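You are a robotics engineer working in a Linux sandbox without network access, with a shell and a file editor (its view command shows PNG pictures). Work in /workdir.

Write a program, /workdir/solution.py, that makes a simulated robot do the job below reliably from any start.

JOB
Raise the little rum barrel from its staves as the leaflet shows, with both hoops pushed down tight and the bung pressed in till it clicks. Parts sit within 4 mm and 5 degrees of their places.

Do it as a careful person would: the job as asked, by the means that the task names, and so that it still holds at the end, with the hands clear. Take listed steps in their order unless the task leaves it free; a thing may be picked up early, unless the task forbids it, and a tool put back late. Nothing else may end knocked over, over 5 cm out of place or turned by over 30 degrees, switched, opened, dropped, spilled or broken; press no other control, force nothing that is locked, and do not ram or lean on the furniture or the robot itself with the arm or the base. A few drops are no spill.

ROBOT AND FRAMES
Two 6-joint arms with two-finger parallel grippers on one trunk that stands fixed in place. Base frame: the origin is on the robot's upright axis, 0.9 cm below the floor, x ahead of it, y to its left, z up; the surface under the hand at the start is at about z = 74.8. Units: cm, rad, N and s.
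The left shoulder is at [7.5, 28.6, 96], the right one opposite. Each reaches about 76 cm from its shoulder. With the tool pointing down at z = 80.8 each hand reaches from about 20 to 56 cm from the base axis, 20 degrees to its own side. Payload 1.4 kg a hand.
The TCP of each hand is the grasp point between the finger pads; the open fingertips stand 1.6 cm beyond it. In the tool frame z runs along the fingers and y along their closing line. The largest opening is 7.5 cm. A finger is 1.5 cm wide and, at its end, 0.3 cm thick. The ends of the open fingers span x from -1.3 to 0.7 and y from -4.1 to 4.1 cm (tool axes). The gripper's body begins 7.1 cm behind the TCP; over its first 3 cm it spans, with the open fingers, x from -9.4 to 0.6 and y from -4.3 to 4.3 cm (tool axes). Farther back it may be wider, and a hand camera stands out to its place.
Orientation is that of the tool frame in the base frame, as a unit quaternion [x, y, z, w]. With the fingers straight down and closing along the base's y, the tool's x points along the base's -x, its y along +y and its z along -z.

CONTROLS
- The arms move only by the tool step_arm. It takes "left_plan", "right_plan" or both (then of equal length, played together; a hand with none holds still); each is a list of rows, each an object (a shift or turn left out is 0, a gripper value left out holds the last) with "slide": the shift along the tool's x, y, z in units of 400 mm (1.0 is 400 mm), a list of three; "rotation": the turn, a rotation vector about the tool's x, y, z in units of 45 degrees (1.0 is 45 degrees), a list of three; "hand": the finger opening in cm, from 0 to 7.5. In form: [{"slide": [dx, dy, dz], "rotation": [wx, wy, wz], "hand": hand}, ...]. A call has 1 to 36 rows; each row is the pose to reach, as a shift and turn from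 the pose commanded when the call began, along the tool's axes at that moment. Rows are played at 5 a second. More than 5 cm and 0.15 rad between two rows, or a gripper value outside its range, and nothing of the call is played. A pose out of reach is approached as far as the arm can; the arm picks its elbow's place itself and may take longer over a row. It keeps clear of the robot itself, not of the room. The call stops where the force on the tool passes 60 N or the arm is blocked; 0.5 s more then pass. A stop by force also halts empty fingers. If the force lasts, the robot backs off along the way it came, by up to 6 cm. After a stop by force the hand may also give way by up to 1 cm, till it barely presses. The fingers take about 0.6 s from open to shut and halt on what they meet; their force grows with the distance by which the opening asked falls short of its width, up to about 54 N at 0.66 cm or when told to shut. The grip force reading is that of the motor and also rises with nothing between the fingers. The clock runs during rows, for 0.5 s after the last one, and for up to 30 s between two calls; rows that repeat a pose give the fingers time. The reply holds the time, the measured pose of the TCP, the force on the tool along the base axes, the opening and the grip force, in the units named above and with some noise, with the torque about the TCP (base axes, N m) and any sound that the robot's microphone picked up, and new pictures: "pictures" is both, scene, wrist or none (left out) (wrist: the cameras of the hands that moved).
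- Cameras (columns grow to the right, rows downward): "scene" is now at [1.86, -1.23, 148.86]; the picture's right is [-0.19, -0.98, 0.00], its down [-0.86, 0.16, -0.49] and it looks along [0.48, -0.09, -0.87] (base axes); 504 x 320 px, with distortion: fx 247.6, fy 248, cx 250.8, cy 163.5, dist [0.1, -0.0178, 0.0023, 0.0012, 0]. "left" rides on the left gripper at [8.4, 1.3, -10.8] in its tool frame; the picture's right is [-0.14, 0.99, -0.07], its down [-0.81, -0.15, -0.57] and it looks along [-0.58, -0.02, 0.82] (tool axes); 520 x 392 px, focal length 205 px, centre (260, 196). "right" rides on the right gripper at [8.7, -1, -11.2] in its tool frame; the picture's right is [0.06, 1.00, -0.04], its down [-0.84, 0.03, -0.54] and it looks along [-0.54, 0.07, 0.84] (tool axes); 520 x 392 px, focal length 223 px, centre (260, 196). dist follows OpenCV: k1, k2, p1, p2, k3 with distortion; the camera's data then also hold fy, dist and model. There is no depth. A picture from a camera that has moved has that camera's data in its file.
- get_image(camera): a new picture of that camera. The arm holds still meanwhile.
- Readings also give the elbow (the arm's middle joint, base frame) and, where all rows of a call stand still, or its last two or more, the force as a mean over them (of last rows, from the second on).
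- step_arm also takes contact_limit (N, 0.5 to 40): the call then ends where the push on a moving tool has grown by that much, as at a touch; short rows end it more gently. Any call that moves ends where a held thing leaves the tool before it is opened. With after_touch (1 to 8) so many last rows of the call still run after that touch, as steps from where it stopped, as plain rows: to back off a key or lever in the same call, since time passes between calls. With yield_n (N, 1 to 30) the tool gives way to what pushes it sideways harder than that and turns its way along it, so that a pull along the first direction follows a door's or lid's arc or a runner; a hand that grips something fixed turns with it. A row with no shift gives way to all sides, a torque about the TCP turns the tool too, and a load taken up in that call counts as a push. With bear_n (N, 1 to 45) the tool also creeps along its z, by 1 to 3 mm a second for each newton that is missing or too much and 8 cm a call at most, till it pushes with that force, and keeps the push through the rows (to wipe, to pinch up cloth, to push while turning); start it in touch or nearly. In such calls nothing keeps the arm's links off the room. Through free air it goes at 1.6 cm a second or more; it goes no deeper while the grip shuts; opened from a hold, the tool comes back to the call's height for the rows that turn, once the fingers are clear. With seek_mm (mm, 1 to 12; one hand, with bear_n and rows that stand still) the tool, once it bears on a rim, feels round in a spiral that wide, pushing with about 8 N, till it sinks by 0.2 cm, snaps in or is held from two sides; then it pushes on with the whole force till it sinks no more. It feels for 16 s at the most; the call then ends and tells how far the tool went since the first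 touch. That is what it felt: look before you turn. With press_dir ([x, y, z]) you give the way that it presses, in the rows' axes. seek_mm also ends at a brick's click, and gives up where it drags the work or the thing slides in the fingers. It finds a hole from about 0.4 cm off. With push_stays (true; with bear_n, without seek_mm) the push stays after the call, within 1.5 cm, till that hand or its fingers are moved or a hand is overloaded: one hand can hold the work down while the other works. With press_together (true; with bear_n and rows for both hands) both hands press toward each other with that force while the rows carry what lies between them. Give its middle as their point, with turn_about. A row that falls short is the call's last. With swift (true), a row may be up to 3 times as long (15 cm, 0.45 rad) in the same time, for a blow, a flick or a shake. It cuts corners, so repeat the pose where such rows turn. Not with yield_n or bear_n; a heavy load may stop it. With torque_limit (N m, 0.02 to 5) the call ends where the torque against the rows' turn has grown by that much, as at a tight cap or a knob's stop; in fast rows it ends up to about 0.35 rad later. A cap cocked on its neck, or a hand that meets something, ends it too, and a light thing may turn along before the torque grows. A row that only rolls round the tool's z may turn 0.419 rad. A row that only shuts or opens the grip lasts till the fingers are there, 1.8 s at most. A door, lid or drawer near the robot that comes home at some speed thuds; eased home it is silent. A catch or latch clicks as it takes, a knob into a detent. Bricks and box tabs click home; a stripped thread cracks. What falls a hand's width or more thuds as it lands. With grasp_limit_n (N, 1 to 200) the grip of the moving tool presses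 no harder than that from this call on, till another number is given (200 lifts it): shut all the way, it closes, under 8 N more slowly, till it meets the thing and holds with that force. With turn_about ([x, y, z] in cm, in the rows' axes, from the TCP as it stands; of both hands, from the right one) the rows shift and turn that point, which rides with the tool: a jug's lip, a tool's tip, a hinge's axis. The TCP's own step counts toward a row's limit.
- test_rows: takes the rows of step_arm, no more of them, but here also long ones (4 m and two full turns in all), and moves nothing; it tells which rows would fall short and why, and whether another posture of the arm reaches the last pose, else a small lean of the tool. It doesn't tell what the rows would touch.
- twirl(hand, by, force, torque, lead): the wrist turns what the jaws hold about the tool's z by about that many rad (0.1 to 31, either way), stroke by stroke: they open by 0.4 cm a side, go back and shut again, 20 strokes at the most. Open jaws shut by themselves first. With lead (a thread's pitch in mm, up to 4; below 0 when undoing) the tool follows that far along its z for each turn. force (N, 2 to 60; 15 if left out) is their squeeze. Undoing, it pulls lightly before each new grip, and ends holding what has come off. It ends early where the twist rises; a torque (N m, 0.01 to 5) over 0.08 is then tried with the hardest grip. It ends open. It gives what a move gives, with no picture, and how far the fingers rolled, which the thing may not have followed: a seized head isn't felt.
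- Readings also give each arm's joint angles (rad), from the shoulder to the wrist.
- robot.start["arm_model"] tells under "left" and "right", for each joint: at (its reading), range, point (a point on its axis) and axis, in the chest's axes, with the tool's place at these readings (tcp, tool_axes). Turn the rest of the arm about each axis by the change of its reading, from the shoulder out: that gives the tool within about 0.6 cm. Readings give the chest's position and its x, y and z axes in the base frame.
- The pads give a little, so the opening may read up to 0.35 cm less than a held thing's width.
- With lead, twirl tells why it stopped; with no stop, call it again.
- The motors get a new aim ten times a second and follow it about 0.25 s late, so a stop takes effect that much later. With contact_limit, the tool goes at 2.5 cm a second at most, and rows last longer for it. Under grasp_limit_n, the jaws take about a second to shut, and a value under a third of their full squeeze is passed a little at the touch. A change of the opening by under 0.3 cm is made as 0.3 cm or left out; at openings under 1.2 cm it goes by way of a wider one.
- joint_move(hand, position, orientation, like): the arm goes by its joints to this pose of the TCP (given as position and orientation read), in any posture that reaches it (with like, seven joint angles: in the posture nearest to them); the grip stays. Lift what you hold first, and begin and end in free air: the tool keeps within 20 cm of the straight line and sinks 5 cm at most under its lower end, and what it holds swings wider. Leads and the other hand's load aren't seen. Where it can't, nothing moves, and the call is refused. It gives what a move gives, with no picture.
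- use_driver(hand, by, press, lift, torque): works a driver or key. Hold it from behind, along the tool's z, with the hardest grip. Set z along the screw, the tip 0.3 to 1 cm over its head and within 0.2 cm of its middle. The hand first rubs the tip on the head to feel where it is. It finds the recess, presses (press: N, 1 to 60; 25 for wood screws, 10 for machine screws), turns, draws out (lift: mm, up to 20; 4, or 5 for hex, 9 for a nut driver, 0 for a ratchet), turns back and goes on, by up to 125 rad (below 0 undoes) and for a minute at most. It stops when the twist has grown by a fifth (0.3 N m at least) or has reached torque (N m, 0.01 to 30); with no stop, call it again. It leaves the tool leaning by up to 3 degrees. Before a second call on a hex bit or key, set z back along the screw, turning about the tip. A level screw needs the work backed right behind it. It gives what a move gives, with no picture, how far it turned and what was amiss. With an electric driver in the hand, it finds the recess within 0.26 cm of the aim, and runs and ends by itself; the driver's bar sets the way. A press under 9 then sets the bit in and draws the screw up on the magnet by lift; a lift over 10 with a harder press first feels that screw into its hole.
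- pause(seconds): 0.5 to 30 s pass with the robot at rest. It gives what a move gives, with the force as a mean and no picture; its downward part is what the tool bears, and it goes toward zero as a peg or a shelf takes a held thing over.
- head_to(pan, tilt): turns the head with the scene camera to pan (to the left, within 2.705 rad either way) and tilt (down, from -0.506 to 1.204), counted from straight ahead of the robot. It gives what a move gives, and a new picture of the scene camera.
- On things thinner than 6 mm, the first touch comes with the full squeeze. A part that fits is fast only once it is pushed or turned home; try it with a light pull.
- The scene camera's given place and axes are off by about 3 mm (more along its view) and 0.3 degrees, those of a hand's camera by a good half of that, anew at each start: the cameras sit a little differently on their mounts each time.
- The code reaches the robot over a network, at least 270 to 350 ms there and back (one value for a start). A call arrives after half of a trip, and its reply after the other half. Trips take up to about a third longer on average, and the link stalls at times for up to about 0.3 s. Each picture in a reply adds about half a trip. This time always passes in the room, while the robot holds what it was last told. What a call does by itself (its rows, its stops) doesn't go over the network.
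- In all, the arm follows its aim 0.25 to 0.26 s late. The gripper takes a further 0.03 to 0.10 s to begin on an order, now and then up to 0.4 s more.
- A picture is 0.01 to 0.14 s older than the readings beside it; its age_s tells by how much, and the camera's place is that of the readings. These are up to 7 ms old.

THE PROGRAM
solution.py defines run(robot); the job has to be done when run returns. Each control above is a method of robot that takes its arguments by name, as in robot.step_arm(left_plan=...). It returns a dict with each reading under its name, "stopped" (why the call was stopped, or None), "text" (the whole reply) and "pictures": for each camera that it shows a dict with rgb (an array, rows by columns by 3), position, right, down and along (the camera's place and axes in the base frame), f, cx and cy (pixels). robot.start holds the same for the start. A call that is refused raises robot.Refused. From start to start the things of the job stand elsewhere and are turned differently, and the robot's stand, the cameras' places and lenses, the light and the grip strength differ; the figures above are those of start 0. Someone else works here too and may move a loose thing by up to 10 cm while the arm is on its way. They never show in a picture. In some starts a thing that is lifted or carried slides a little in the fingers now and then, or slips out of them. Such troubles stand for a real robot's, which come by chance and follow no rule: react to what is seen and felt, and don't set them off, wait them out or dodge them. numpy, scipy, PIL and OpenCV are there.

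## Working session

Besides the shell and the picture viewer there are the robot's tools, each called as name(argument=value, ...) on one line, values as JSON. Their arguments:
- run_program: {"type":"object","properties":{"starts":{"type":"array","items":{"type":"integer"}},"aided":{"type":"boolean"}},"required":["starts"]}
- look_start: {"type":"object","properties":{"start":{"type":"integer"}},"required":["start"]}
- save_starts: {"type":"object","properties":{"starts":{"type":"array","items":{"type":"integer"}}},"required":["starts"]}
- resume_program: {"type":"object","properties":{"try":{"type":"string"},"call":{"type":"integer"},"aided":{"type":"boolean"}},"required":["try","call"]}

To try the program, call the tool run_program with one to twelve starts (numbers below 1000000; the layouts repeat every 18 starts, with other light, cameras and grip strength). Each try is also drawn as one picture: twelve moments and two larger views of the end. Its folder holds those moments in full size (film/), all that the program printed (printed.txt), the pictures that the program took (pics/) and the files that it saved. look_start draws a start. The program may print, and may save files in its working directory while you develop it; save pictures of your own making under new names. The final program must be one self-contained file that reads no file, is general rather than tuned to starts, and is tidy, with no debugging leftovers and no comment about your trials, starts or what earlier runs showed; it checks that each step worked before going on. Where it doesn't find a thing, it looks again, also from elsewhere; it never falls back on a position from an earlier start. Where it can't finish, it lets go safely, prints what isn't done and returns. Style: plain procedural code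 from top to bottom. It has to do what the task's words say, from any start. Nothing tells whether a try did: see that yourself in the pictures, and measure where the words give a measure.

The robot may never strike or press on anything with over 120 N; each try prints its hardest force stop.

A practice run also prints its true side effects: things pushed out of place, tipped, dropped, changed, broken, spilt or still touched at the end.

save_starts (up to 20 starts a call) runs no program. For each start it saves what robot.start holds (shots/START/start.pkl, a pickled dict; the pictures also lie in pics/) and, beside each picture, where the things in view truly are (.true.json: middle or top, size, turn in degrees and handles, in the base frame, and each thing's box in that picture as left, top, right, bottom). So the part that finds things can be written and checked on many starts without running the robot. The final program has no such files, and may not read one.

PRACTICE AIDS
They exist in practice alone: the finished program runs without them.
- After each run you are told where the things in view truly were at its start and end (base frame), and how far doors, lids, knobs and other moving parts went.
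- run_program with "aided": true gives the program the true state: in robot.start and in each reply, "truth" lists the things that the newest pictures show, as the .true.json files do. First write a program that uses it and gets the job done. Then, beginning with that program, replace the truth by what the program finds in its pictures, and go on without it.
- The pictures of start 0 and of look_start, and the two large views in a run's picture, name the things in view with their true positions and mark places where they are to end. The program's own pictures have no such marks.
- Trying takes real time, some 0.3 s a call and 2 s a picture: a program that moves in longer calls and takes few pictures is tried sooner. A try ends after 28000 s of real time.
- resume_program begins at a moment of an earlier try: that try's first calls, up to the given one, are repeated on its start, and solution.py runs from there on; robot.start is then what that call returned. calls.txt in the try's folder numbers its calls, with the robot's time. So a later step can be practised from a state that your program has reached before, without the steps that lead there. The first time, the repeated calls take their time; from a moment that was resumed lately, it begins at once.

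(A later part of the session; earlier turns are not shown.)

```bash
cd /workdir && sed -n 305,352p src/9_job.py; cat src/6_finding.py
```

```text
    """Level, tilted and cocked poses, turned as this one, of a part between its place and this height above it."""
    foot = the(w, "foot")["T"]
    stage, bearing = grid(np.arange(6), np.arange(0, 6.2, 1.05))
    rise = height * np.array([0, 0.25, 0.5, 0.75, 1, 0.25])[stage]
    tilt = np.where(stage < 5, np.minimum(rise, height - rise) / 6, 0.28)
    poses = foot @ seat_of(w, kind, rise, bearing) @ spin(EY, tilt) @ spin(EZ, yaw_of(inverse(foot) @ T) - bearing)
    return poses[(tilt > 0) | (bearing == 0)]


def find_on_barrel(w, thing):
    """Finds a part that may have sunk or tilted on its way down to its place."""
    relocate(w, thing, [thing["T"], *on_the_way_down(w, thing["kind"], off_seat(w, thing)[0], thing["T"])], *HANDS)
    confirm(w, thing, 0.45 if thing["kind"] in HOOPS else 0.35)


def plan_press(w, thing, pressed, berth):
    """The hand and its pose, in the foot's frame, for pressing a part where it stands high, away from the sides just pressed.
    Near the staves' tops the fingers keep further out by the berth. On the bung they stand as square as they can."""
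    foot, (radius, height) = the(w, "foot")["T"], w["size"] * np.array(PRESSED_AT[thing["kind"]])
    bearing, lean, slant, yaw = grid(np.arange(0, 6.2, 0.26), [-0.1, 0, 0.1, 0.2], np.arange(-0.45, 0.5, 0.15),
                                     np.arange(-0.9, 1, 0.3))
    out = spin(EZ, bearing)[:, :3, 0]
    now = inverse(foot) @ thing["T"]
    spots = now[:3, 3] + height * now[:3, 2] + radius * (out - np.outer(out @ now[:3, 2], now[:3, 2]))
    spots += out * np.interp(w["size"] * BARREL_TOP - spots[:, 2:], [0.8, 2.3], [berth, 0])
    turns = spin(EZ, bearing) @ spin(EY, np.pi + lean) @ spin(EX, slant) @ spin(EZ, yaw)
    tools = shift(*spots.T) @ turns @ shift(0, 0, -FINGERTIP)
    used = sum(weight * out @ side for weight, side in zip((0.6, 0.4), pressed[::-1]))
    own = 3 * abs(lean - 0.03) + 4 * slant ** 2 + 0.7 * yaw ** 2 + (used - 5 * spots[:, 2]) / (np.ptp(spots[:, 2]) + 0.4)
    if thing["kind"] == "bung":
        own = abs(tools[:, 2, :2]) @ [30, 10] + w["dice"].uniform(0, len(pressed), len(tools))
        tools = tools @ shift(*np.clip(tools[:, 2, :2] * [3, 1], -0.5, 0.5).T)
    options = []
    for hand in HANDS:
        costs, q = reach_costs(w, hand, 0.06, *(foot @ shift(0, 0, up) @ tools for up in (0, -1.5, 3)))
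        costs = with_air(scene_for(w, hand, 0, [thing], alone=True), q, costs + own, -0.6)
        options.append((costs.min(), hand, tools[costs.argmin()], out[costs.argmin()]))
    cost, *plan = min(options, key=lambda option: option[0])
    if np.isinf(cost):
        raise RuntimeError("no hand can press on the %s" % thing["kind"])
    return plan


def press(w, thing, force, pressed, berth=0.0, enough=-0.7):
    """Presses a part down with the shut fingertips, and notes the side. Gives how far short of its place the tips stayed.
    It ends early when that is down to enough."""
    foot = the(w, "foot")
    hand, place, side = plan_press(w, thing, pressed, berth)


# ---------------------------------------------------------------- finding the things

STAVES = ("oak stave", "tap stave")
KINDS = (["foot", "leaflet"] + ["stave block"] * 2 + ["head"] + ["oak stave"] * 8
         + ["bung block", "wide hoop", "small hoop", "bung"])
ROUND = ("wide hoop", "small hoop", "bung")
YAW_RANGE = {"foot": 0.4, "head": 0.4, "bung block": 0.8, "leaflet": 0.6, "stave block": 1.6} | dict.fromkeys(ROUND, 0.01)
FROM_EDGE = {kind: shape["radius"] / 5 for kind, shape in SHAPES.items()} | {"leaflet": -6}      # of the table, at least
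END_FOR_END = spin(EX, np.pi)
BOTH_WAYS = (pose(), END_FOR_END)
UPENDED = shift(0, 0, 2.82) @ END_FOR_END      # the bung on its cap
CELL = 0.5
IN_SHADE = np.array([STEEL, WALNUT, FELT, FELT, FELT, WALNUT, FELT, PAPER])     # what each paint may look like there
LEVEL, ANY_WAY = np.array([0.01, 0.01, 0.15, 1.2, 1.2, 0.15]), np.array([0.2, 0.2, 0.15, 0.8, 0.8, 0.6])


def known(w, *but):
    return [thing for thing in w["things"] if thing["T"] is not None and not any(thing is other for other in but)]


def loose(w, *kinds):
    return [thing for thing in known(w) if thing["kind"] in kinds and thing["seat"] is None]


def the(w, kind):
    return next(thing for thing in w["things"] if thing["kind"] == kind)


def site_of(w):
    """Where on the table the foot stands, or last stood."""
    foot = the(w, "foot")
    return (foot["was"] if foot["T"] is None else foot["T"])[:2, 3]


def aloft(w, T):
    """Whether this pose is so high that a thing can rest there only on the barrel."""
    return T[2, 3] > w["table"] + 11.5 * w["size"]


def skin(w, thing):
    return apply(thing["T"], w["size"] * SHAPES[thing["kind"]]["skin"])


def find_table(w, views):
    """Notes the table's tone in each camera, and for each cell of the plan how far inside the table's edge it is."""
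    for hand, arm in w["arms"].items():
        seen = [plan_view(view, tones(view["smooth"]), w["table"], 1.0)[plan_view(view, bluish(view), w["table"], 1.0) > 0]
                for view in views if view["hand"] == hand]
        arm["table tone"] = np.median(np.concatenate(seen), 0)
    bare = layer(views, [likeness(w, view)[TABLE] * view["clear"] for view in views], w["table"]) > 0.4
    bare = cv2.morphologyEx(bare.astype(np.uint8), cv2.MORPH_OPEN, np.ones((3, 3)))
    _, patches, facts, _ = cv2.connectedComponentsWithStats(bare)
    top = np.zeros(bare.shape, np.uint8)
    cv2.fillConvexPoly(top, cv2.convexHull(cv2.findNonZero(np.uint8((patches > 0) & (facts[patches, -1] > 300)))), 1)
    w["inside"] = CELL * (cv2.distanceTransform(top, cv2.DIST_L2, 5) - cv2.distanceTransform(1 - top, cv2.DIST_L2, 5))


def inside_table(w, points):
    return sample(w["inside"] + 99, (points[..., 1::-1] - AREA[0, ::-1]) / CELL) - 99


def layer(views, images, height):
    """The mean, from 0 to 1, of what the views' images show at each cell of the plan at this height."""
    total, count = sum(plan_view(view, cv2.merge([image, 255 * view["clear"]]), height, CELL).astype(np.float32)
                       for view, image in zip(views, images)).transpose(2, 0, 1)
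    return total / (count + 100)


def painted(w, view, things):
    """The paint that each pixel of the view should show."""
    outlines, planes, paints = faces_in_view(w, view, things)
    image = np.full(view["clear"].shape, TABLE, np.uint8)
    for face in np.argsort(dot(planes, rays(view, outlines.mean(1)))):
        cv2.fillConvexPoly(image, np.round(outlines[face]).astype(np.int32), int(paints[face]))
    return image


def unexplained(w, view, things, covered):
    """The view's likeness to each paint and, as a last layer, the pixels that these things don't account for.

    Where they may be covered, they account only for the pixels that have their colour."""
    like, paint = likeness(w, view), painted(w, view, things)
    done = paint != TABLE
    if covered:
        done &= (np.take_along_axis(like, np.minimum(paint, PAPER)[None], 0)[0] > 60) | (paint > PAPER)
    free = view["clear"] > cv2.morphologyEx(np.uint8(done), cv2.MORPH_CLOSE, np.ones((5, 5)))
    return np.r_[np.where(free, like, np.minimum(like, 70) * view["clear"]), free[None]]


def probes(w, kind, turn, count):
    """Points on the side of a thing that is up when it is turned so, with their normals, paints and weights."""
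    shape = SHAPES[kind]
    normal, paint = shape["normal"][shape["skin face"]], shape["paint"][shape["skin face"]]
    usable = (paint < BRASS) & (True if turn is None else (normal @ turn[2] > 0.1) & (shape["skin"] @ turn[2] < 8.5))
    paints = np.unique(paint[usable])
    picks = [w["dice"].choice(np.flatnonzero(usable & (paint == one)), count // len(paints)) for one in paints]
    weight = np.concatenate([np.full(len(pick), np.sqrt(np.sum(usable & (paint == one)))) for one, pick in zip(paints, picks)])
    picks = np.concatenate(picks)
    return w["size"] * shape["skin"][picks], normal[picks], paint[picks], weight / weight.sum()


def attitudes(kind):
    """The ways in which such a thing may lie: its turn, and how far above the table."""
    if kind in STAVES:
        return [(spin(EY, np.pi / 2 + pitch) @ spin(EZ, roll), lift) for roll in (0, -0.6, 0.6, -1.2, 1.2, -1.9, 1.9, np.pi)
                for pitch, lift in ((0, 0), (0, 1.5), (0, 3), (0.2, 0), (0.2, 1.5), (0.4, 0))]
    if kind.endswith("block"):
        return [(pose(), 0), (spin(EY, np.pi / 2), 0), (spin(EY, np.pi), 0)]
    return [(pose(), 0)] + [(spin(EY, tilt), 0) for tilt in (1.11, np.pi / 2, np.pi) if kind == "bung"]


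def rough_places(w, views, images, kind, count, keenness):
    """The poses on the table at which the colours in all views agree best with such a thing."""
    paints = [paint for paint in np.unique(SHAPES[kind]["paint"]) if paint < BRASS]
    heights = np.arange(0, 8.5, 0.75)
    volume = np.pad([[layer(views, [image[paint] for image in images], w["table"] + height) for height in heights]
                     for paint in paints], ((0, 0), (0, 0), (60, 60), (60, 60)))
    steps = np.array(volume.strides) // volume.itemsize
    likely = cv2.dilate(volume.max((0, 1))[60:-60, 60:-60], np.ones([27 if kind in HOOPS else 17] * 2)) > 0.4
    cells = np.argwhere(likely & (w["inside"] > FROM_EDGE[kind] - 2 * keenness))
    cells = cells[(cells % (1 if kind in ROUND else 2) == 0).all(1)]
    best, poses = np.zeros(len(cells)), np.zeros((len(cells), 4, 4))
    for attitude, lift in attitudes(kind):
        body = apply(attitude, w["size"] * SHAPES[kind]["skin"])
        points, _, paint, weight = probes(w, kind, attitude[:3, :3], 120 if kind == "leaflet" else 36)
        points = apply(attitude, points)
        beside = np.repeat(points, 8, 0) + 2 * unit(w["dice"].normal(size=(8 * len(points), 3)) * [1, 1, 0])
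        beside = w["dice"].choice(beside[cKDTree(body[:, :2]).query(beside[:, :2])[0] > 0.6], len(points) // 2)
        points, weight = np.r_[points, beside], np.r_[weight, np.full(len(beside), -0.6 / len(beside))]
        paint = np.searchsorted(paints, np.r_[paint, np.full(len(beside), paint[weight.argmax()])])
        most = YAW_RANGE.get(kind, 3.14) if attitude[2, 2] ** 2 > 0.9 else 3.14
        for yaw in np.arange(-most, most, np.pi / 18):
            T = shift(0, 0, lift - body[:, 2].min()) @ spin(EZ, yaw)
            x, y, z = np.round(apply(T, points) / [CELL, CELL, heights[1]]).astype(int).T
            offsets = np.c_[paint, z.clip(0, len(heights) - 1), x, y] @ steps
            score = volume.ravel()[((cells + 60) @ steps[2:])[:, None] + offsets] @ weight.astype(np.float32)
            poses[score > best], best = T @ attitude, np.maximum(score, best)
    poses[:, :3, 3] += np.c_[AREA[0] + CELL * cells, np.full(len(cells), w["table"])]
    return list(poses[peaks(cells, best, 0.15, count)])


def peaks(cells, scores, least, count):
    chosen = []
    while len(chosen) < count and scores.max(initial=0) > least:
        chosen.append(scores.argmax())
        scores = scores * (norm(cells - cells[chosen[-1]]) * CELL > 3)
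    return chosen


def standing_places(w, views, images):
    """Poses of staves that seem to stand on end."""
    wood = [image[[OAK, CHAR, WALNUT, FELT]].max(0) for image in images]
    tall = np.mean([cv2.dilate(layer(views, wood, w["table"] + height), np.ones((2, 2))) for height in (4, 7, 10, 13)], 0)
    cells, probe, places = np.argwhere(w["inside"] > 2), probes(w, "oak stave", None, 160), []
    for cell in cells[peaks(cells, (tall - 0.5 * cv2.blur(tall, (21, 21)))[w["inside"] > 2], 0.42, 3)]:
        yaw, out, aside = grid(np.arange(0, 6.2, 0.3), [-0.3, 0.5, 1.3], [-1, 0, 1])
        poses = shift(*AREA[0] + CELL * cell, w["table"] + 8.2) @ spin(EZ, yaw) @ shift(out, aside)
        scores = colour_scores(w, views, images, "oak stave", poses, probe)
        places += [poses[scores.argmax()]] if scores.max() > 0.3 else []
    slot, yaw = grid(BLOCK_SLOTS, [-np.pi / 2, np.pi / 2])
    in_slot = shift(*w["size"] * np.array([1.31, 0, 7])) @ spin(EY, 0.03)
    slots = {"stave block": shift(0, w["size"] * slot) @ spin(EZ, yaw) @ in_slot,
             "foot": stave_seat(w, np.arange(0, 8, 0.5 if the(w, "foot")["seat"] is None else 1), lean=0.02)}
    for poses in [thing["T"] @ slots[thing["kind"]] for thing in known(w) if thing["kind"] in slots and thing["T"][2, 2] > 0.9]:
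        places += list(poses[colour_scores(w, views, images, "oak stave", poses, probe) > 0.3])
    return places


def colour_scores(w, views, images, kind, poses, probe):
    """For each pose, from 0 to 1: how well the pictures show the thing's paints there, and other ones around it."""
    shape, turns = SHAPES[kind], poses[:, :3, :3].transpose(0, 2, 1)
    points, normals, paint, weight = probe
    rim = np.linspace(0, len(shape["edge"]) - 1, 100).astype(int)
    rim_normals = shape["normal"][shape["edge faces"][:, rim]]
    points = apply(poses, np.r_[points, w["size"] * shape["edge"][rim] + 0.5 * unit(rim_normals.sum(0))]).astype(np.float32)
    normals, rim_normals = (normals @ turns).astype(np.float32), (rim_normals[:, None] @ turns).astype(np.float32)
    paint = np.r_[paint, shape["paint"][shape["edge faces"][0, rim]]]
    shaded = np.where(np.pad(normals[..., 2] < 0.45, ((0, 0), (0, 100))), IN_SHADE[paint], paint)
    sums = np.array([[0], [0.05], [1], [2]]) + np.zeros(len(poses))
    for view, image in zip(views, images):
        sight = points - view["T"][:3, 3].astype(np.float32)
        u, v = np.moveaxis(np.clip(pixels(view, sight @ view["T"][:3, :3].astype(np.float32)) + 0.5, 0,
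                                   np.array(image.shape[:0:-1]) - 1).astype(int), -1, 0)
        like, clear = np.maximum(image[paint, v, u], image[shaded, v, u]) / np.float32(255), image[-1, v, u]
        shown = np.maximum(-dot(unit(sight[:, :-100]), normals), 0) * np.maximum(clear[:, :-100], 0.15)
        outline = np.not_equal(*(dot(rim_normals, sight[:, -100:]) < 0)) * clear[:, -100:]
        sums += [shown * np.where(clear, like, 0.3)[:, :-100] @ weight, shown @ weight, dot(outline, like[:, -100:]),
                 outline.sum(1)]
    return sums[0] / sums[1] * (1 - 0.7 * sums[2] / sums[3])


def search_colours(w, views, images, thing, spread):
    """Moves a thing, by about this spread, to where its colours fit best. Gives that score."""
    probe = probes(w, thing["kind"], None, 160)
    middle, scatter = np.zeros(6), np.eye(6)
    for _ in range(8):
        tries = w["dice"].multivariate_normal(middle, scatter, 80)
        poses = pose(spin(tries[:, :3] * spread[:3])[:, :3, :3] @ thing["T"][:3, :3],
                     thing["T"][:3, 3] + tries[:, 3:] * spread[3:])
        scores = colour_scores(w, views, images, thing["kind"], poses, probe)
        good = tries[np.argsort(0.002 * dot(tries, tries) - scores)[:12]]
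        middle, scatter = good.mean(0), 0.8 * (good - middle).T @ (good - middle) / len(good) + 0.1 * scatter
    thing["T"] = nudged(thing["T"], middle * spread)
    return scores.max()


def views_of(views, point, count):
    """The numbers of the views that show this place best."""
    around = point + 4 * np.transpose(grid([-1, 0, 1], [-1, 0, 1], [0]))
    merit = np.array([sample(view["clear"], pixels(view, apply(inverse(view["T"]), around))).mean()
                      / norm(view["T"][:3, 3] - point) for view in views])
    return [k for k in np.argsort(-merit)[:count] if merit[k] >= 0.3 * merit.max()]


def overlap(w, thing, other):
    """The share of a thing's skin that lies on the other's."""
    return np.mean(cKDTree(skin(w, other)).query(skin(w, thing)[::5], distance_upper_bound=0.5)[0] < 0.5)


def floating(w, thing, others, keenness):
    """Whether a thing would lie neither well on the table nor on or near any of the others; the keener, the more may pass."""
    own = skin(w, thing)[::5]
    return (inside_table(w, thing["T"][:3, 3]) < FROM_EDGE[thing["kind"]] - 2 * keenness and thing["kind"] != "leaflet"
            or own[:, 2].min() > w["table"] + 1.5 * (1 + keenness)
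            and all(cdist(own, skin(w, other)[::3]).min() > 1 for other in others))


def try_place(w, views, images, kind, T, others, spread):
    """Fits such a thing from this rough pose on. Its merit tells how well colours and edges bear it out."""
    guess = {"kind": kind, "T": T}
    chosen = views_of(views, T[:3, 3], 7)
    views, images = [views[k] for k in chosen], [images[k] for k in chosen]
    guess["colour"] = search_colours(w, views, images, guess, spread)
    others = [other for other in others if norm(other["T"][:3, 3] - T[:3, 3]) < 25]
    guess["support"] = settle(w, views, guess, others, (16, 10, 5) if kind == "leaflet" else (8, 5, 3, 2), spread)
    guess["merit"] = (guess["colour"] + 2 * guess["support"]) / 3 + 0.2 * (kind == "leaflet")
    if kind == "bung":      # its cap looks alike either way up, and little of it shows in the head
        guess["merit"] += 0.1 if aloft(w, T) else 0.05 - 0.1 * min(abs(skin(w, guess)[:, 2].min() - w["table"]), 1)
    return guess


def find_things(w, views, kinds, keenness=0):
    """Looks in these views for such things whose place is not known; the keener, the more places it tries."""
    for kind in dict.fromkeys(kinds):
        lost = [thing for thing in w["things"] if thing["T"] is None and thing["kind"] == kind]
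        if not lost:
            continue
        images = [unexplained(w, view, known(w), kind != "bung" or keenness == 1) for view in views]
        for image in images if keenness else ():
            image[OAK:-1] = np.maximum(image[OAK:-1], (255 - image[TABLE]) // 4 * (1 + keenness) * image[-1])
        places = rough_places(w, views, images, kind, len(lost) + 3 + 5 * keenness, keenness)
        if kind in STAVES:
            places = standing_places(w, views, images) + places
        if kind == "bung":
            places = [T for T in places if abs(T[2, 2]) < 0.9] + [shift(*apply(T, 1.8 * EZ)[:2], w["table"]) @ way
                                                                  for T in places for way in (pose(), UPENDED)]
        if kind in SEAT_HEIGHTS and the(w, "foot")["T"] is not None and "was" in lost[0]:
            poses = on_the_way_down(w, kind, 5 if kind == "wide hoop" else 1.6, lost[0]["was"])
            places += list(poses[np.argsort(-colour_scores(w, views, images, kind, poses, probes(w, kind, None, 160)))[:4]])
        if kind == "leaflet":
            places = [T @ pose(np.eye(3) * scale / w["size"]) for T in places[:2] for scale in (1.0, 1.05, 1.1)]
        places += [thing["was"] @ shift(*step * (EZ if kind in STAVES else EY)) for thing in lost if "was" in thing
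                   for step in (0, -2.5, 2.5)]
        guesses = []
        for T in places:
            if kind in ("leaflet", "bung") or sum(guess["merit"] > 0.72 for guess in guesses) < len(lost):
                level = keenness < 1 if kind == "foot" else kind not in PARTS or abs(T[2, 2]) > 0.9 and T[2, 3] < w["table"] + 5
                spread = LEVEL if level else ANY_WAY / 4 if kind == "bung" and aloft(w, T) else ANY_WAY
                guess = try_place(w, views, images, kind, T, known(w), spread)
                twins = [other for other in guesses + known(w) if overlap(w, guess, other) > 0.3 and other.get("seat") != "head"]
                if all(guess["merit"] > twin.get("merit", np.inf) for twin in twins):
                    guesses = [other for other in guesses if not any(other is twin for twin in twins)] + [guess]
        for guess in guesses:
            others = known(w) + [other for other in guesses if other is not guess and other["merit"] > 0.5]
            guess["merit"] -= 0.3 * floating(w, guess, others, keenness)
        guesses.sort(key=lambda guess: -guess["merit"])
        w["dbg"].append((kind, [(g["colour"], g["support"], g.get("margin", 0)) for g in guesses]))  # DEV
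        for thing, guess in zip(lost, guesses):
            if guess["merit"] > 0.6 - 0.05 * keenness:
                put(w, thing, guess["T"], [0.02] * 3 + [0.3] * 3)
                if "was" in thing and norm(thing["was"][:3, 3] - thing["T"][:3, 3]) > 2.5:
                    thing["tries"] = 0


def end_signs(w, views, thing):
    """By how much a stave fits the views better as it is believed to be than end for end."""
    views = [views[k] for k in views_of(views, thing["T"][:3, 3], 7)]
    others = [other for other in known(w, thing) if norm(other["T"][:3, 3] - thing["T"][:3, 3]) < 25]
    same, turned = (settle(w, views, {"kind": "oak stave", "T": thing["T"] @ turn}, others, (4, 2, 2), ANY_WAY / 3)
                    for turn in BOTH_WAYS)
    return same - turned


def put(w, thing, T, spread):
    """Believes the thing to be at this pose, give or take the spread."""
    thing["T"], hand = T, holder(w, thing)
    forget(w, thing["terms"], spread)
    if hand:
        w["arms"][hand]["grip"] = inverse(tool(w, hand)) @ T


def lose(thing):
    thing.update(was=thing["T"], T=None, seat=None, sought=0, ends=0, tap=np.zeros(2), kind=thing["kind"].replace("tap", "oak"))


def tap_signs(w, views, things):
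    """For each of these staves, both ways round: how often the views show brass where its tap would be, less how often none."""
    points = np.concatenate([apply(thing["T"] @ turn, w["size"] * TAP_POINTS) for thing in things for turn in BOTH_WAYS])
    plain = [thing | {"kind": thing["kind"].replace("tap", "oak")} for thing in known(w)]
    signs = -10.0 * (points[:, 2] < w["table"] - 0.6) * (inside_table(w, points) > 0)
    for view in views:
        ahead, eye = apply(inverse(view["T"]), points), view["T"][:3, 3]
        spots = pixels(view, ahead)
        depth, _ = first_hits(view, faces_in_view(w, view, plain), spots)
        behind = eye + (points - eye) * (w["table"] - eye[2]) / np.minimum(points[:, 2:] - eye[2], -0.01)
        paint, tone = painted(w, view, plain), tones(view["smooth"]) - w["arms"][view["hand"]]["table tone"]
        bare, oak = (sample(cv2.erode(np.uint8(paint == one), np.ones((7, 7))), spots) for one in (TABLE, OAK))
        warmth = sample(cv2.dilate(tone @ np.float32([0, 0.4, 1]), np.ones((3, 3))), spots)
        glints = sample(cv2.morphologyEx(tone[..., 0], cv2.MORPH_GRADIENT, np.ones((5, 5))), spots)
        brass = np.where(oak, np.minimum(2 * glints - 0.5, 0.5),
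                         np.clip(5 * (warmth - 0.3), -1, bare * (inside_table(w, behind) > 2)))
        signs += sample(view["clear"], spots) * (depth > ahead[:, 2]) * (ahead[:, 2] > 2) * brass
    return signs.reshape(len(things), 2, -1).mean(2)


def study_staves(w, views, things):
    """Adds what the views tell about which way round these staves are and which has the tap. Tells whether a belief changed."""
    changed, things = False, [thing for thing in things if thing["kind"] in STAVES]
    for thing, signs in zip(things, tap_signs(w, views, things) if things else ()):
        thing["tap"] = thing["tap"] + signs
        thing["ends"] += end_signs(w, views, thing) + 0.1 * signs.clip(0, 2) @ [1, -1]
        if thing["ends"] < 0:
            put(w, thing, thing["T"] @ END_FOR_END, ANY_WAY / 4)
            thing["ends"], thing["tap"], changed = -thing["ends"], thing["tap"][::-1], True
    staves = [thing for thing in known(w) if thing["kind"] in STAVES]
    for thing in staves:
        kind = STAVES[bool(thing is max(staves, key=lambda one: one["tap"][0]) and (thing["tap"][0] > -1 or len(staves) == 8))]
        thing["kind"], changed = kind, changed or kind != thing["kind"]
    say("  study", *["%s %d %.1f/%.1f" % (t["kind"][0], 100 * t["ends"], *t["tap"]) for t in things]) if DEV.get("live") else 0  # DEV
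    return changed


def hooped(w, thing):
    """Whether this is a stave that the wide hoop holds in its place."""
    return thing["kind"] in STAVES and None not in (thing["seat"], the(w, "foot")["seat"], the(w, "wide hoop")["seat"])


def take_stock(w, views):
    """Checks the things against these views, and finds those that are missing or have been moved.
    A missing hoop may cover the barrel, so it is sought before the parts in their places are doubted."""
    for keenness in range(4):
        fit_world(w, views, (4, 2), PLAY, 60)
        covered = keenness == 0 and any(the(w, kind)["T"] is None for kind in HOOPS)
        for thing in known(w, the(w, "leaflet")):
            built_in = thing["seat"] is not None or aloft(w, thing["T"])
            least = 0.35 * (not covered) if built_in else 0.5 if thing["kind"] in HOOPS else 0.73
            if keenness < 2 and thing["support"] < least and thing["shown"] > 40 and not (holder(w, thing) or hooped(w, thing)):
                lose(thing)
        if keenness == 3 or len(known(w)) == len(KINDS):
            break
        find_things(w, views, KINDS, keenness)
    study_staves(w, views, loose(w, *STAVES))


def find_size(w, views):
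    """Finds the size that the parts come in, from the staves."""
    find_things(w, views, ["oak stave"])
    forget(w, [SIZE_TERM], 0.05)
    fit_world(w, views, (8, 6, 4, 3), PLAY / 3, 45)
    for thing in known(w):
        lose(thing)
```

```bash
cd /workdir && cat src/7_moving.py; cat src/1_geometry.py
```

```text
# ---------------------------------------------------------------- keeping clear of things

AIR = np.array([1.7, 1.6, 2.8, 1.8, 1.6])      # gaps kept on the way from place to place; the last is from the table's edge
PARKED = np.array([-0.45, -0.1, 1.6, 1.2, 1.57, 0])
DRAWN_IN = np.array([0.3, 0.25, 2.25, 0.95, 1.57, 0])
JOINT_WEIGHT = np.array([1.5, 1.5, 1.2, 0.8, 0.7, 0.5])
BALL_MARGIN = np.r_[np.tile(np.interp(FINGER_BALLS[:, 2], [-7, -1], [0.4, 0]), 2), [0.4] * len(PALM_BALLS), [1.0] * 10]
CAMERA_BALL = len(BALL_MARGIN) - 11
LIGHT_SQUEEZE, FULL_SQUEEZE = 7, 200


def hull(w, thing):
    """Points on a thing's skin and edges, with a berth around the tap and the leaflet."""
    shape = SHAPES[thing["kind"]]
    berth = (0.5 * np.isin(shape["paint"], [BRASS, PAPER])[:, None] * shape["normal"])[shape["skin face"]]
    return apply(thing["T"], w["size"] * np.r_[shape["skin"] + berth, shape["edge"][shape["crease"]]])


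def scene_for(w, hand, opening=None, without=(), alone=False):
    """What this arm has to keep clear of, and what it carries."""
    arm, other = w["arms"][hand], w["arms"][OTHER[hand]]
    points = [hull(w, thing) for thing in known(w, arm["held"], other["held"] if alone else None, *without)]
    points = np.concatenate(points + [np.zeros((1, 3))])
    scene = {"hand": hand, "opening": arm["opening"] if opening is None else opening, "load": np.zeros((0, 3)),
             "points": cKDTree(points, balanced_tree=False), "floor": w["table"], "misread": joint_errors(w, hand, DRAWN_IN),
             "other": None if alone else arm_balls(OTHER[hand], joints(w, OTHER[hand]), other["opening"])}
    return carrying(w, scene, arm["held"], arm["grip"]) if arm["held"] else scene


def carrying(w, scene, thing, in_hand):
    points = SHAPES[thing["kind"]]["edge"]
    return scene | {"load": apply(in_hand, w["size"] * points[np.linspace(0, len(points) - 1, 90).astype(int)])}


def body_gaps(points):
    """How far these points are from the room that the robot keeps for its own body: chest plate, mast and shoulders."""
    x, y, z = np.moveaxis(points, -1, 0)
    beyond = np.array([[x - 16, x - 10, np.hypot(x - 6, abs(y) - 30) - 5.5], [z - 88, abs(y) - 11, z - 100]]).clip(0)
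    return np.hypot(*beyond).min(0)


def gaps_around(scene, q):
    """For each posture: how far the arm is from the things and from all else, then the same for its load, up to 3 cm."""
    centres, radii = arm_balls(scene["hand"], q, scene["opening"])
    load, upper_arm = apply(tool_pose(scene["hand"], q), scene["load"]), centres[:, -2]
    centres, radii = np.concatenate([centres, load], 1), np.r_[radii + BALL_MARGIN, np.zeros(load.shape[1])]
    things, rest = np.zeros(centres.shape[:2]), centres[..., 2] - scene["floor"]
    as_read = np.concatenate([arm_balls(scene["hand"], q - scene["misread"], scene["opening"] + 2.5)[0], load], 1)
    rest = np.minimum(rest, body_gaps(np.array([centres + 1.5 * EX, as_read])).min(0))
    rest[:, CAMERA_BALL] = np.minimum(rest[:, CAMERA_BALL], norm(centres[:, CAMERA_BALL] - upper_arm) - 4)
    for group, reach in ((radii < 1, 4), (radii >= 1, 9)):
        things[:, group] = scene["points"].query(centres[:, group], eps=0.03, distance_upper_bound=reach)[0]
    if scene["other"]:
        apart = cdist(centres.reshape(-1, 3), scene["other"][0]) - scene["other"][1]
        rest = np.minimum(rest, apart.min(1).reshape(rest.shape))
    return np.concatenate([part.min(-1, initial=3.0)
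                           for part in np.split(np.array([things, rest]) - radii, [len(BALL_MARGIN)], -1)]).T


def clearance(scene, q):
    q = np.reshape(q, (-1, 6))
    return np.concatenate([gaps_around(scene, q[first:first + 1000]).min(1) for first in range(0, len(q), 1000)])


def joint_line(start, goal, step):
    return np.linspace(start, goal, int(norm((goal - start) * JOINT_WEIGHT) / step) + 2)


def tool_line(start, goal, step):
    change = difference(goal, start)
    shares = np.linspace(0, 1, int(max(norm(change[3:]), 15 * norm(change[:3])) / step) + 2)[1:]
    return np.array([nudged(start, share * change) for share in shares])


def plan_route(w, scene, start, goal):
    """Postures that lead from start to goal through free air, with any load kept over the table."""
    def air(q):
        load = apply(tool_pose(scene["hand"], q), scene["load"])
        inside = inside_table(w, load.mean(1)) - 1 if len(scene["load"]) else np.full(len(q), 3.0)
        return np.c_[gaps_around(scene, q), inside]

    def passable(q):
        away = [end.min() + care * (end - end.min()) + 4 * norm((q - at) * JOINT_WEIGHT)[:, None]
                for end, at in zip(ends, (start, goal))]
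        return (air(q) >= np.minimum(np.minimum(*away), 0.4 + care * (AIR - 0.4))).all(1)

    ends, trees = air(np.array([start, goal])) - 0.15, ([[start]], [[goal]])       # each entry of a tree is a route from that end
    for round_number in range(70):
        care = np.interp(round_number, [12, 60], [1, 0])
        tips = [np.array([route[-1] for route in tree]) for tree in trees]
        apart = cdist(tips[0] * JOINT_WEIGHT, tips[1] * JOINT_WEIGHT)
        for _ in range(min(round_number * 3 + 1, 6)):
            drawn = apart + w["dice"].uniform(0, 9, (len(apart), 1)) + w["dice"].uniform(0, 9, len(apart.T))
            a, b = np.unravel_index(drawn.argmin(), apart.shape)
            if passable(joint_line(tips[0][a], tips[1][b], 0.04)).all():
                route, short = trees[0][a] + trees[1][b][::-1], [0]
                while short[-1] < len(route) - 1:
                    short.append(next(k for k in range(len(route) - 1, 0, -1)
                                      if k == short[-1] + 1 or passable(joint_line(route[short[-1]], route[k], 0.04)).all()))
                return [route[k] for k in short]
        for tree, tip in zip(trees, tips):
            roots, ways = w["dice"].choice(tip, 30), w["dice"].normal([0, -0.5, 0, 0, 0, 0], 1 / JOINT_WEIGHT, (30, 6))
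            aims = (roots + ways * w["dice"].uniform(0.05, 0.7, (30, 1))).clip(JOINT_LOW + 0.15, JOINT_HIGH - 0.15)
            nearest = cdist(aims * JOINT_WEIGHT, tip * JOINT_WEIGHT).argmin(1)
            step = (aims - tip[nearest]) / np.maximum(norm((aims - tip[nearest]) * JOINT_WEIGHT) / 0.4, 1)[:, None]
            lines = tip[nearest] + np.linspace(0.1, 1, 10)[:, None, None] * step
            free = passable(lines.reshape(-1, 6)).reshape(10, -1).cumprod(0).sum(0)
            tree.extend([tree[nearest[k]] + [lines[free[k] - 2, k]] for k in np.flatnonzero(free > 1)])
    raise RuntimeError("no free way for the %s arm" % scene["hand"])


def postures(w, hand, poses):
    """True joint angles for these tool poses, and how far the motors then are from their stops."""
    q = joints_for(hand, poses)
    made_up = q - joints_for(hand, shift(*-root_shift(w, hand)) @ poses)
    read = q - w["arms"][hand]["errors"][:6] - made_up / np.maximum(abs(made_up).max(-1, keepdims=True) / MOST_MADE_UP, 1)
    return q, np.minimum(joint_room(read), joint_room(q + [0, 0, 0.1, 0, 0, 0]))


# ---------------------------------------------------------------- moving and looking

def play_rows(w, hand, commands, opening=None, **manner):
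    arm = w["arms"][hand]
    rows = [{"slide": (step[:3, 3] / 40).tolist(), "rotation": (Rotation.from_matrix(step[:3, :3]).as_rotvec() / EIGHTH).tolist()}
            for step in inverse(arm["command"]) @ commands]
    if opening is not None:
        rows[0]["hand"] = float(np.clip(opening, 0, 7.5))
    reply = w["robot"].step_arm(**{hand + "_plan": rows}, **manner)
    note_readings(w, reply)
    DEV['cmd'] = commands[-1]; dev_reply(w, hand, reply)  # DEV
    short = "out of reach" in reply["text"]
    arm.update(command=commands[-1], adrift=arm["adrift"] or short)
    if reply["stopped"] or short and not (arm["push"].any() or set_command(w, hand, commands[-1])):
        arm.update(command=read_pose(reply, hand), adrift=True, push=0 * EZ)
        set_command(w, hand, arm["command"])
        check_hold(w, hand)
        raise RuntimeError("the %s arm was stopped: %s" % (hand, reply["stopped"] or "out of reach"))


def strain(w, hand, q, push):
    """How far the soft joints' commands have to lead them, to push so with the fingertips or with a held thing."""
    arm, T = w["arms"][hand], tool_pose(hand, q)
    if arm["held"]:
        return (push + WEIGHTS[arm["held"]["kind"]] * EZ) @ jacobian(hand, q, (T @ arm["grip"])[:3, 3])[3:] / STIFFNESS
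    return push @ jacobian(hand, q, apply(T, FINGERTIP * EZ))[3:] / STIFFNESS


def follow(w, hand, path, opening=None, push=0 * EZ):
    """Goes through these true postures, leading each joint by what friction, load and push hold back."""
    arm = w["arms"][hand]
    at, way, lead, commands = arm["read"], arm["way"], np.zeros(6), [arm["command"]]
    errors = joint_errors(w, hand, at)
    for q, arm["push"] in zip(path, np.linspace(arm["push"] * push.any(), push, len(path) + 1)[1:]):
        errors = joint_errors(w, hand, q - joint_errors(w, hand, q - errors, way), way)
        way, lead = np.clip(way + (q - errors - at) / 0.003, -1, 1), np.clip(lead + 2.5 * (q - errors - at), -LAG, LAG)
        at = q - errors
        motors = np.clip(at + lead + strain(w, hand, q, arm["push"]), JOINT_LOW - 0.02, JOINT_HIGH + 0.02)
        commands.extend(tool_line(commands[-1], tool_pose(hand, motors), 2.1))
    arm["aim"] = at  # DEV
    for first in range(1, len(commands), 36):
        play_rows(w, hand, commands[first:first + 36], opening)


def glide(w, hand, *poses, step=0.7, push=0 * EZ):
    """Moves the tool along straight lines through these poses."""
    line = np.concatenate([tool_line(a, b, step) for a, b in zip((tool(w, hand),) + poses, poses)])
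    path, room = postures(w, hand, np.repeat(line, 1 + push.any() * 4 // len(line), 0))
    if room.min() < -0.05:
        raise RuntimeError("out of the %s arm's reach" % hand)
    follow(w, hand, path, push=push)


def bear(w, hand, push, *poses):
    """Pushes with this force while the tool passes over these poses, at whatever height it has got to."""
    sunk = tool(w, hand)[2, 3] - poses[0][2, 3]
    glide(w, hand, *shift(0, 0, sunk) @ poses, step=0.3, push=push)


def push_down(w, hand, T, force):
    """Pushes down at this pose. What would take too long a lead of the joints, the robot's own pressing adds,
    along the way in which the soft arm has to be led for a straight push."""
    arm, q = w["arms"][hand], joints(w, hand)
    give = strain(w, hand, q, -EZ) - strain(w, hand, q, 0 * EZ)
    if not arm["adrift"] or not arm["push"].any():
        bear(w, hand, -min(force, 0.24 / abs(give).max(), 13 / norm(jacobian(hand, q, T[:3, 3])[3:] @ give)) * EZ, T)
    aim, missing = arm["command"], force + arm["push"][2]
    if missing > 2 or arm["adrift"]:
        turn, way = np.split(difference(tool_pose(hand, joints_for(hand, aim) + give), aim), 2)
        arm.update(adrift=True, push=-force * EZ)
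        say("  creep", unit(way), np.degrees(missing * turn))  # DEV
        play_rows(w, hand, [nudged(aim, np.r_[share * missing * turn, 0, 0, 0]) for share in np.linspace(0.1, 3, 30).clip(max=1)],
                  bear_n=float(np.clip(-unit(way)[2] * force, 1, 45)), push_stays=True,
                  press_dir=(unit(way) @ aim[:3, :3]).tolist())


def ease_off(w, hand):
    """Ends a push, with the tool staying where it is."""
    w["arms"][hand]["push"] = 0 * EZ
    if not set_command(w, hand, tool_pose(hand, w["arms"][hand]["read"])):
        glide(w, hand, tool(w, hand))


def travel(w, hand, goal, opening=None):
    """Takes the arm to a posture through free air."""
    arm = w["arms"][hand]
    scene = scene_for(w, hand, max(opening or 0, arm["opening"]))
    route = plan_route(w, scene, joints(w, hand), goal)
    path = np.concatenate([joint_line(a, b, 0.075) for a, b in zip(route, route[1:])])
    arm["trim"] = np.zeros(3)
    follow(w, hand, path, opening)
    if abs(arm["read"] - joints_for(hand, arm["command"])).max() > 0.12:
        ease_off(w, hand)
        raise RuntimeError("the %s arm was held up on its way" % hand)
    set_command(w, hand, arm["command"])
    check_hold(w, hand)


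def set_command(w, hand, T):
    """Gives the arm an absolute aim, from which later rows are counted."""
    try:
        reply = w["robot"].joint_move(hand=hand, position=T[:3, 3].tolist(),
                                      orientation=Rotation.from_matrix(T[:3, :3]).as_quat().tolist())
    except w["robot"].Refused as refusal:
        print("refused", refusal)  # DEV
        return False
    note_readings(w, reply)
    w["arms"][hand].update(command=read_pose(reply, hand) if reply["stopped"] else T, adrift=bool(reply["stopped"]))
    return not reply["stopped"]


def set_fingers(w, hand, opening, squeeze=FULL_SQUEEZE):
    play_rows(w, hand, [w["arms"][hand]["command"]] * 2, opening, grasp_limit_n=squeeze)


def check_hold(w, hand):
    arm = w["arms"][hand]
    if arm["held"] and arm["opening"] < min(arm["width"] / 4, 0.3):
        thing, arm["held"] = arm["held"], None
        lose(thing)
        raise RuntimeError("the %s slipped out of the %s hand" % (thing["kind"], hand))


def picture(w, hand):
    reply = w["robot"].get_image(camera=hand)
    note_readings(w, reply)
    return new_view(w, hand, reply["pictures"][hand]) | {"call": DEV["n"]}  # DEV
    return new_view(w, hand, reply["pictures"][hand])


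def look(w, *hands, reaches=(8, 4, 2)):
    """Takes pictures with these hands and corrects all beliefs by them."""
    views = [picture(w, hand) for hand in hands]
    for thing in known(w):
        forget(w, thing["terms"], np.repeat([0.015, 0.12] if holder(w, thing) else [0.002, 0.02], 3), 1.0)
    fit_world(w, views, reaches, PLAY / 4, 42)
    dev_look(w, views)  # DEV
    return views


def viewpoints(w, hand, point, distances, slopes):
    """Postures in which this hand's camera has the point in the free part of its picture, and the cameras' poses."""
    bearing, slope, distance, roll, aside = grid(np.arange(0, 6.2, 0.35), slopes, distances, np.arange(0, 6.2, 0.4),
                                                 [-0.35, 0, 0.35])
    cameras = (shift(*point) @ spin(EZ, bearing) @ spin(EY, np.pi / 2 + slope) @ shift(0, 0, -distance) @ spin(EZ, roll)
               @ spin(EY, aside) @ spin(EX, -0.33))
    q, room = postures(w, hand, cameras @ inverse(mount(w, hand)))
    return q[room > 0.08], cameras[room > 0.08]


def first_clear(scene, q, cost, air):
    """The cheapest of these postures that has so much air around it."""
    order = np.argsort(cost)[:1500]
    for first in range(0, len(order), 50):
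        clear = clearance(scene, q[order[first:first + 50]]) >= air
        if clear.any():
            return q[order[first + clear.argmax()]]
    return None


def watch(w, hand, point, working, facing=0 * EX):
    """Takes this hand to where its camera sees the point while the other arm is in the working postures."""
    centres, radii = arm_balls(OTHER[hand], working, 4)
    centres, radii = centres[:, radii > 1].reshape(-1, 3), np.tile(radii[radii > 1], len(working))
    q, cameras = viewpoints(w, hand, point, (20, 24, 29, 35), (0.35, 0.6, 0.85))
    sight = cameras[:, :3, 3] - point
    hidden = sum((cdist(point + share * sight, centres) < radii + 1).any(1) for share in (0.3, 0.45, 0.6, 0.8))
    alike = abs(unit(sight) @ unit((tool_pose(OTHER[hand], working[-1]) @ mount(w, OTHER[hand]))[:3, 3] - point))
    cost = norm(sight) / 12 + 2 * hidden + alike - 0.8 * unit(sight) @ facing + 0.15 * norm((q - joints(w, hand)) * JOINT_WEIGHT)
    scene = scene_for(w, hand)
    scene["other"] = (np.r_[scene["other"][0], centres, [point]], np.r_[scene["other"][1], radii + 2, 7])
    best = first_clear(scene, q, cost, 2.5)
    travel(w, hand, PARKED if best is None else best)
"""Raises the table barrel: foot, tap stave, oak staves, wide hoop, head, small hoop, bung.

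Lengths are in cm and angles in rad. A pose is a 4x4 matrix in the base frame.
"""
import os
import re

os.environ.setdefault("OPENBLAS_NUM_THREADS", "1")

import cv2
import numpy as np
from scipy.ndimage import gaussian_filter, minimum_filter1d
from scipy.spatial import cKDTree
from scipy.spatial.distance import cdist
from scipy.spatial.transform import Rotation

HANDS = ("left", "right")
OTHER = {"left": "right", "right": "left"}
SIDE = {"left": -1.0, "right": 1.0}
EX, EY, EZ = np.eye(3)
EIGHTH = np.pi / 4


# ---------------------------------------------------------------- poses

def pose(turn=np.eye(3), place=(0.0, 0.0, 0.0)):
    turn, place = np.asarray(turn), np.asarray(place)
    T = np.zeros(np.broadcast_shapes(turn.shape[:-2], place.shape[:-1]) + (4, 4))
    T[..., :3, :3] = turn
    T[..., :3, 3] = place
    T[..., 3, 3] = 1
    return T


def shift(x=0.0, y=0.0, z=0.0):
    return pose(place=np.stack(np.broadcast_arrays(x, y, z), -1))


def spin(axis, angle=1.0):
    vector = np.asarray(angle, float)[..., None] * axis
    return pose(Rotation.from_rotvec(vector.reshape(-1, 3)).as_matrix().reshape(vector.shape + (3,)))


def inverse(T):
    turn = np.swapaxes(T[..., :3, :3], -1, -2)
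    return pose(turn, -(turn @ T[..., :3, 3:])[..., 0])


def yaw_of(T):
    return np.arctan2(T[1, 0], T[0, 0])


def apply(T, points):
    return np.asarray(points) @ np.swapaxes(T[..., :3, :3], -1, -2) + (T[:3, 3] if T.ndim == 2 else T[..., None, :3, 3])


def difference(A, B):
    """The turn and the shift, along the base axes, that lead from pose B to pose A."""
    return np.r_[Rotation.from_matrix(A[:3, :3] @ B[:3, :3].T).as_rotvec(), A[:3, 3] - B[:3, 3]]


def nudged(T, change):
    return pose(cv2.Rodrigues(np.array(change[:3], float))[0] @ T[:3, :3], T[:3, 3] + change[3:])


def norm(vectors):
    return np.sqrt(np.einsum("...i,...i", vectors, vectors))


def unit(vectors):
    return vectors / np.maximum(norm(vectors), 1e-9)[..., None]


def dot(a, b):
    return np.einsum("...i,...i", a, b)


def grid(*values):
    return [axis.ravel() for axis in np.meshgrid(*values, indexing="ij")]


# ---------------------------------------------------------------- the arms' kinematics

JOINT_LOW = np.array([-1.3, -1.0, 0.45, -1.536, 0.2, -2.059])
JOINT_HIGH = np.array([1.9, 2.059, 2.8, 1.536, 2.94, 2.059])
UPPER_ARM, FOREARM, ELBOW_BEND, WRIST_LINK = 26.4, 25.224, 0.2402, 7.4
TCP_FROM_WRIST = np.array([4.4, 0.0, 16.63])


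def arm_root(hand):
    return np.array([6.0, -30.0 * SIDE[hand], 96.0])


def arm_frames(hand, q):
    """For joint angles (..., 6): the tool's pose, a point on each joint's axis, and these axes."""
    side = SIDE[hand]
    q = np.moveaxis(np.asarray(q, float), -1, 0)[..., None]
    out = np.cos(q[0]) * EX + side * np.sin(q[0]) * EY
    across = np.cos(q[0]) * EY - side * np.sin(q[0]) * EX

    def along(angle):
        return np.sin(angle) * out + np.cos(angle) * EZ

    root = arm_root(hand) + 0 * out
    shoulder = root + 2 * out
    elbow = shoulder + UPPER_ARM * along(q[1])
    knuckle = elbow + FOREARM * along(q[1] + q[2] - ELBOW_BEND)
    link, hinge = along(q[1] + q[2] + q[3]), along(q[1] + q[2] + q[3] + np.pi / 2)
    wrist = knuckle + WRIST_LINK * link
    z = np.sin(q[4]) * link + side * np.cos(q[4]) * across
    level = np.sin(q[4]) * across - side * np.cos(q[4]) * link
    x = np.cos(q[5]) * hinge + side * np.sin(q[5]) * level
    y = np.cos(q[5]) * level - side * np.sin(q[5]) * hinge
    turn = np.stack([x, y, z], -1)
    return (pose(turn, wrist + turn @ TCP_FROM_WRIST), np.stack([root, shoulder, elbow, knuckle, wrist, wrist], -2),
            np.stack([side * EZ + 0 * out, across, across, across, side * hinge, side * z], -2))


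def tool_pose(hand, q):
    return arm_frames(hand, q)[0]


def joints_for(hand, T):
    """Joint angles for tool poses. A pose out of reach gets angles outside the joints' ranges."""
    side = SIDE[hand]
    wrist = T[..., :3, 3] - T[..., :3, :3] @ TCP_FROM_WRIST - arm_root(hand)
    out = unit(wrist * [1, 1, 0])
    across = np.cross(EZ, out)
    x, z = T[..., :3, 0], T[..., :3, 2]
    pitch = np.arctan2(dot(z, out), z[..., 2]) % (2 * np.pi)
    far = dot(wrist, out) - 2 - WRIST_LINK * np.sin(pitch)
    high = wrist[..., 2] - WRIST_LINK * np.cos(pitch)
    stretch = (far ** 2 + high ** 2 - UPPER_ARM ** 2 - FOREARM ** 2) / (2 * UPPER_ARM * FOREARM)
    bend = np.arccos(np.clip(stretch, -1, 1))
    lift = np.arctan2(far, high) - np.arctan2(FOREARM * np.sin(bend), UPPER_ARM + FOREARM * np.cos(bend))
    hinge = np.cos(pitch)[..., None] * out - np.sin(pitch)[..., None] * EZ
    return np.stack([side * np.arctan2(out[..., 1], out[..., 0]), lift, bend + ELBOW_BEND,
                     pitch - lift - bend - ELBOW_BEND, np.arccos(np.clip(side * dot(z, across), -1, 1)),
                     side * np.arctan2(dot(x, np.cross(z, hinge)), dot(x, hinge))], -1)


def joint_room(q):
    """How far the joints are from their stops. The last of the elbow's way counts less, as it adds little reach."""
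    elbow = q[..., 2] - JOINT_LOW[2]
    return np.minimum(np.minimum(q - JOINT_LOW, JOINT_HIGH - q).min(-1), elbow * (0.25 + 0.6 * abs(elbow)))


def jacobian(hand, q, point):
    _, points, axes = arm_frames(hand, q)
    return np.r_[axes.T, np.cross(axes, point - points).T]
```

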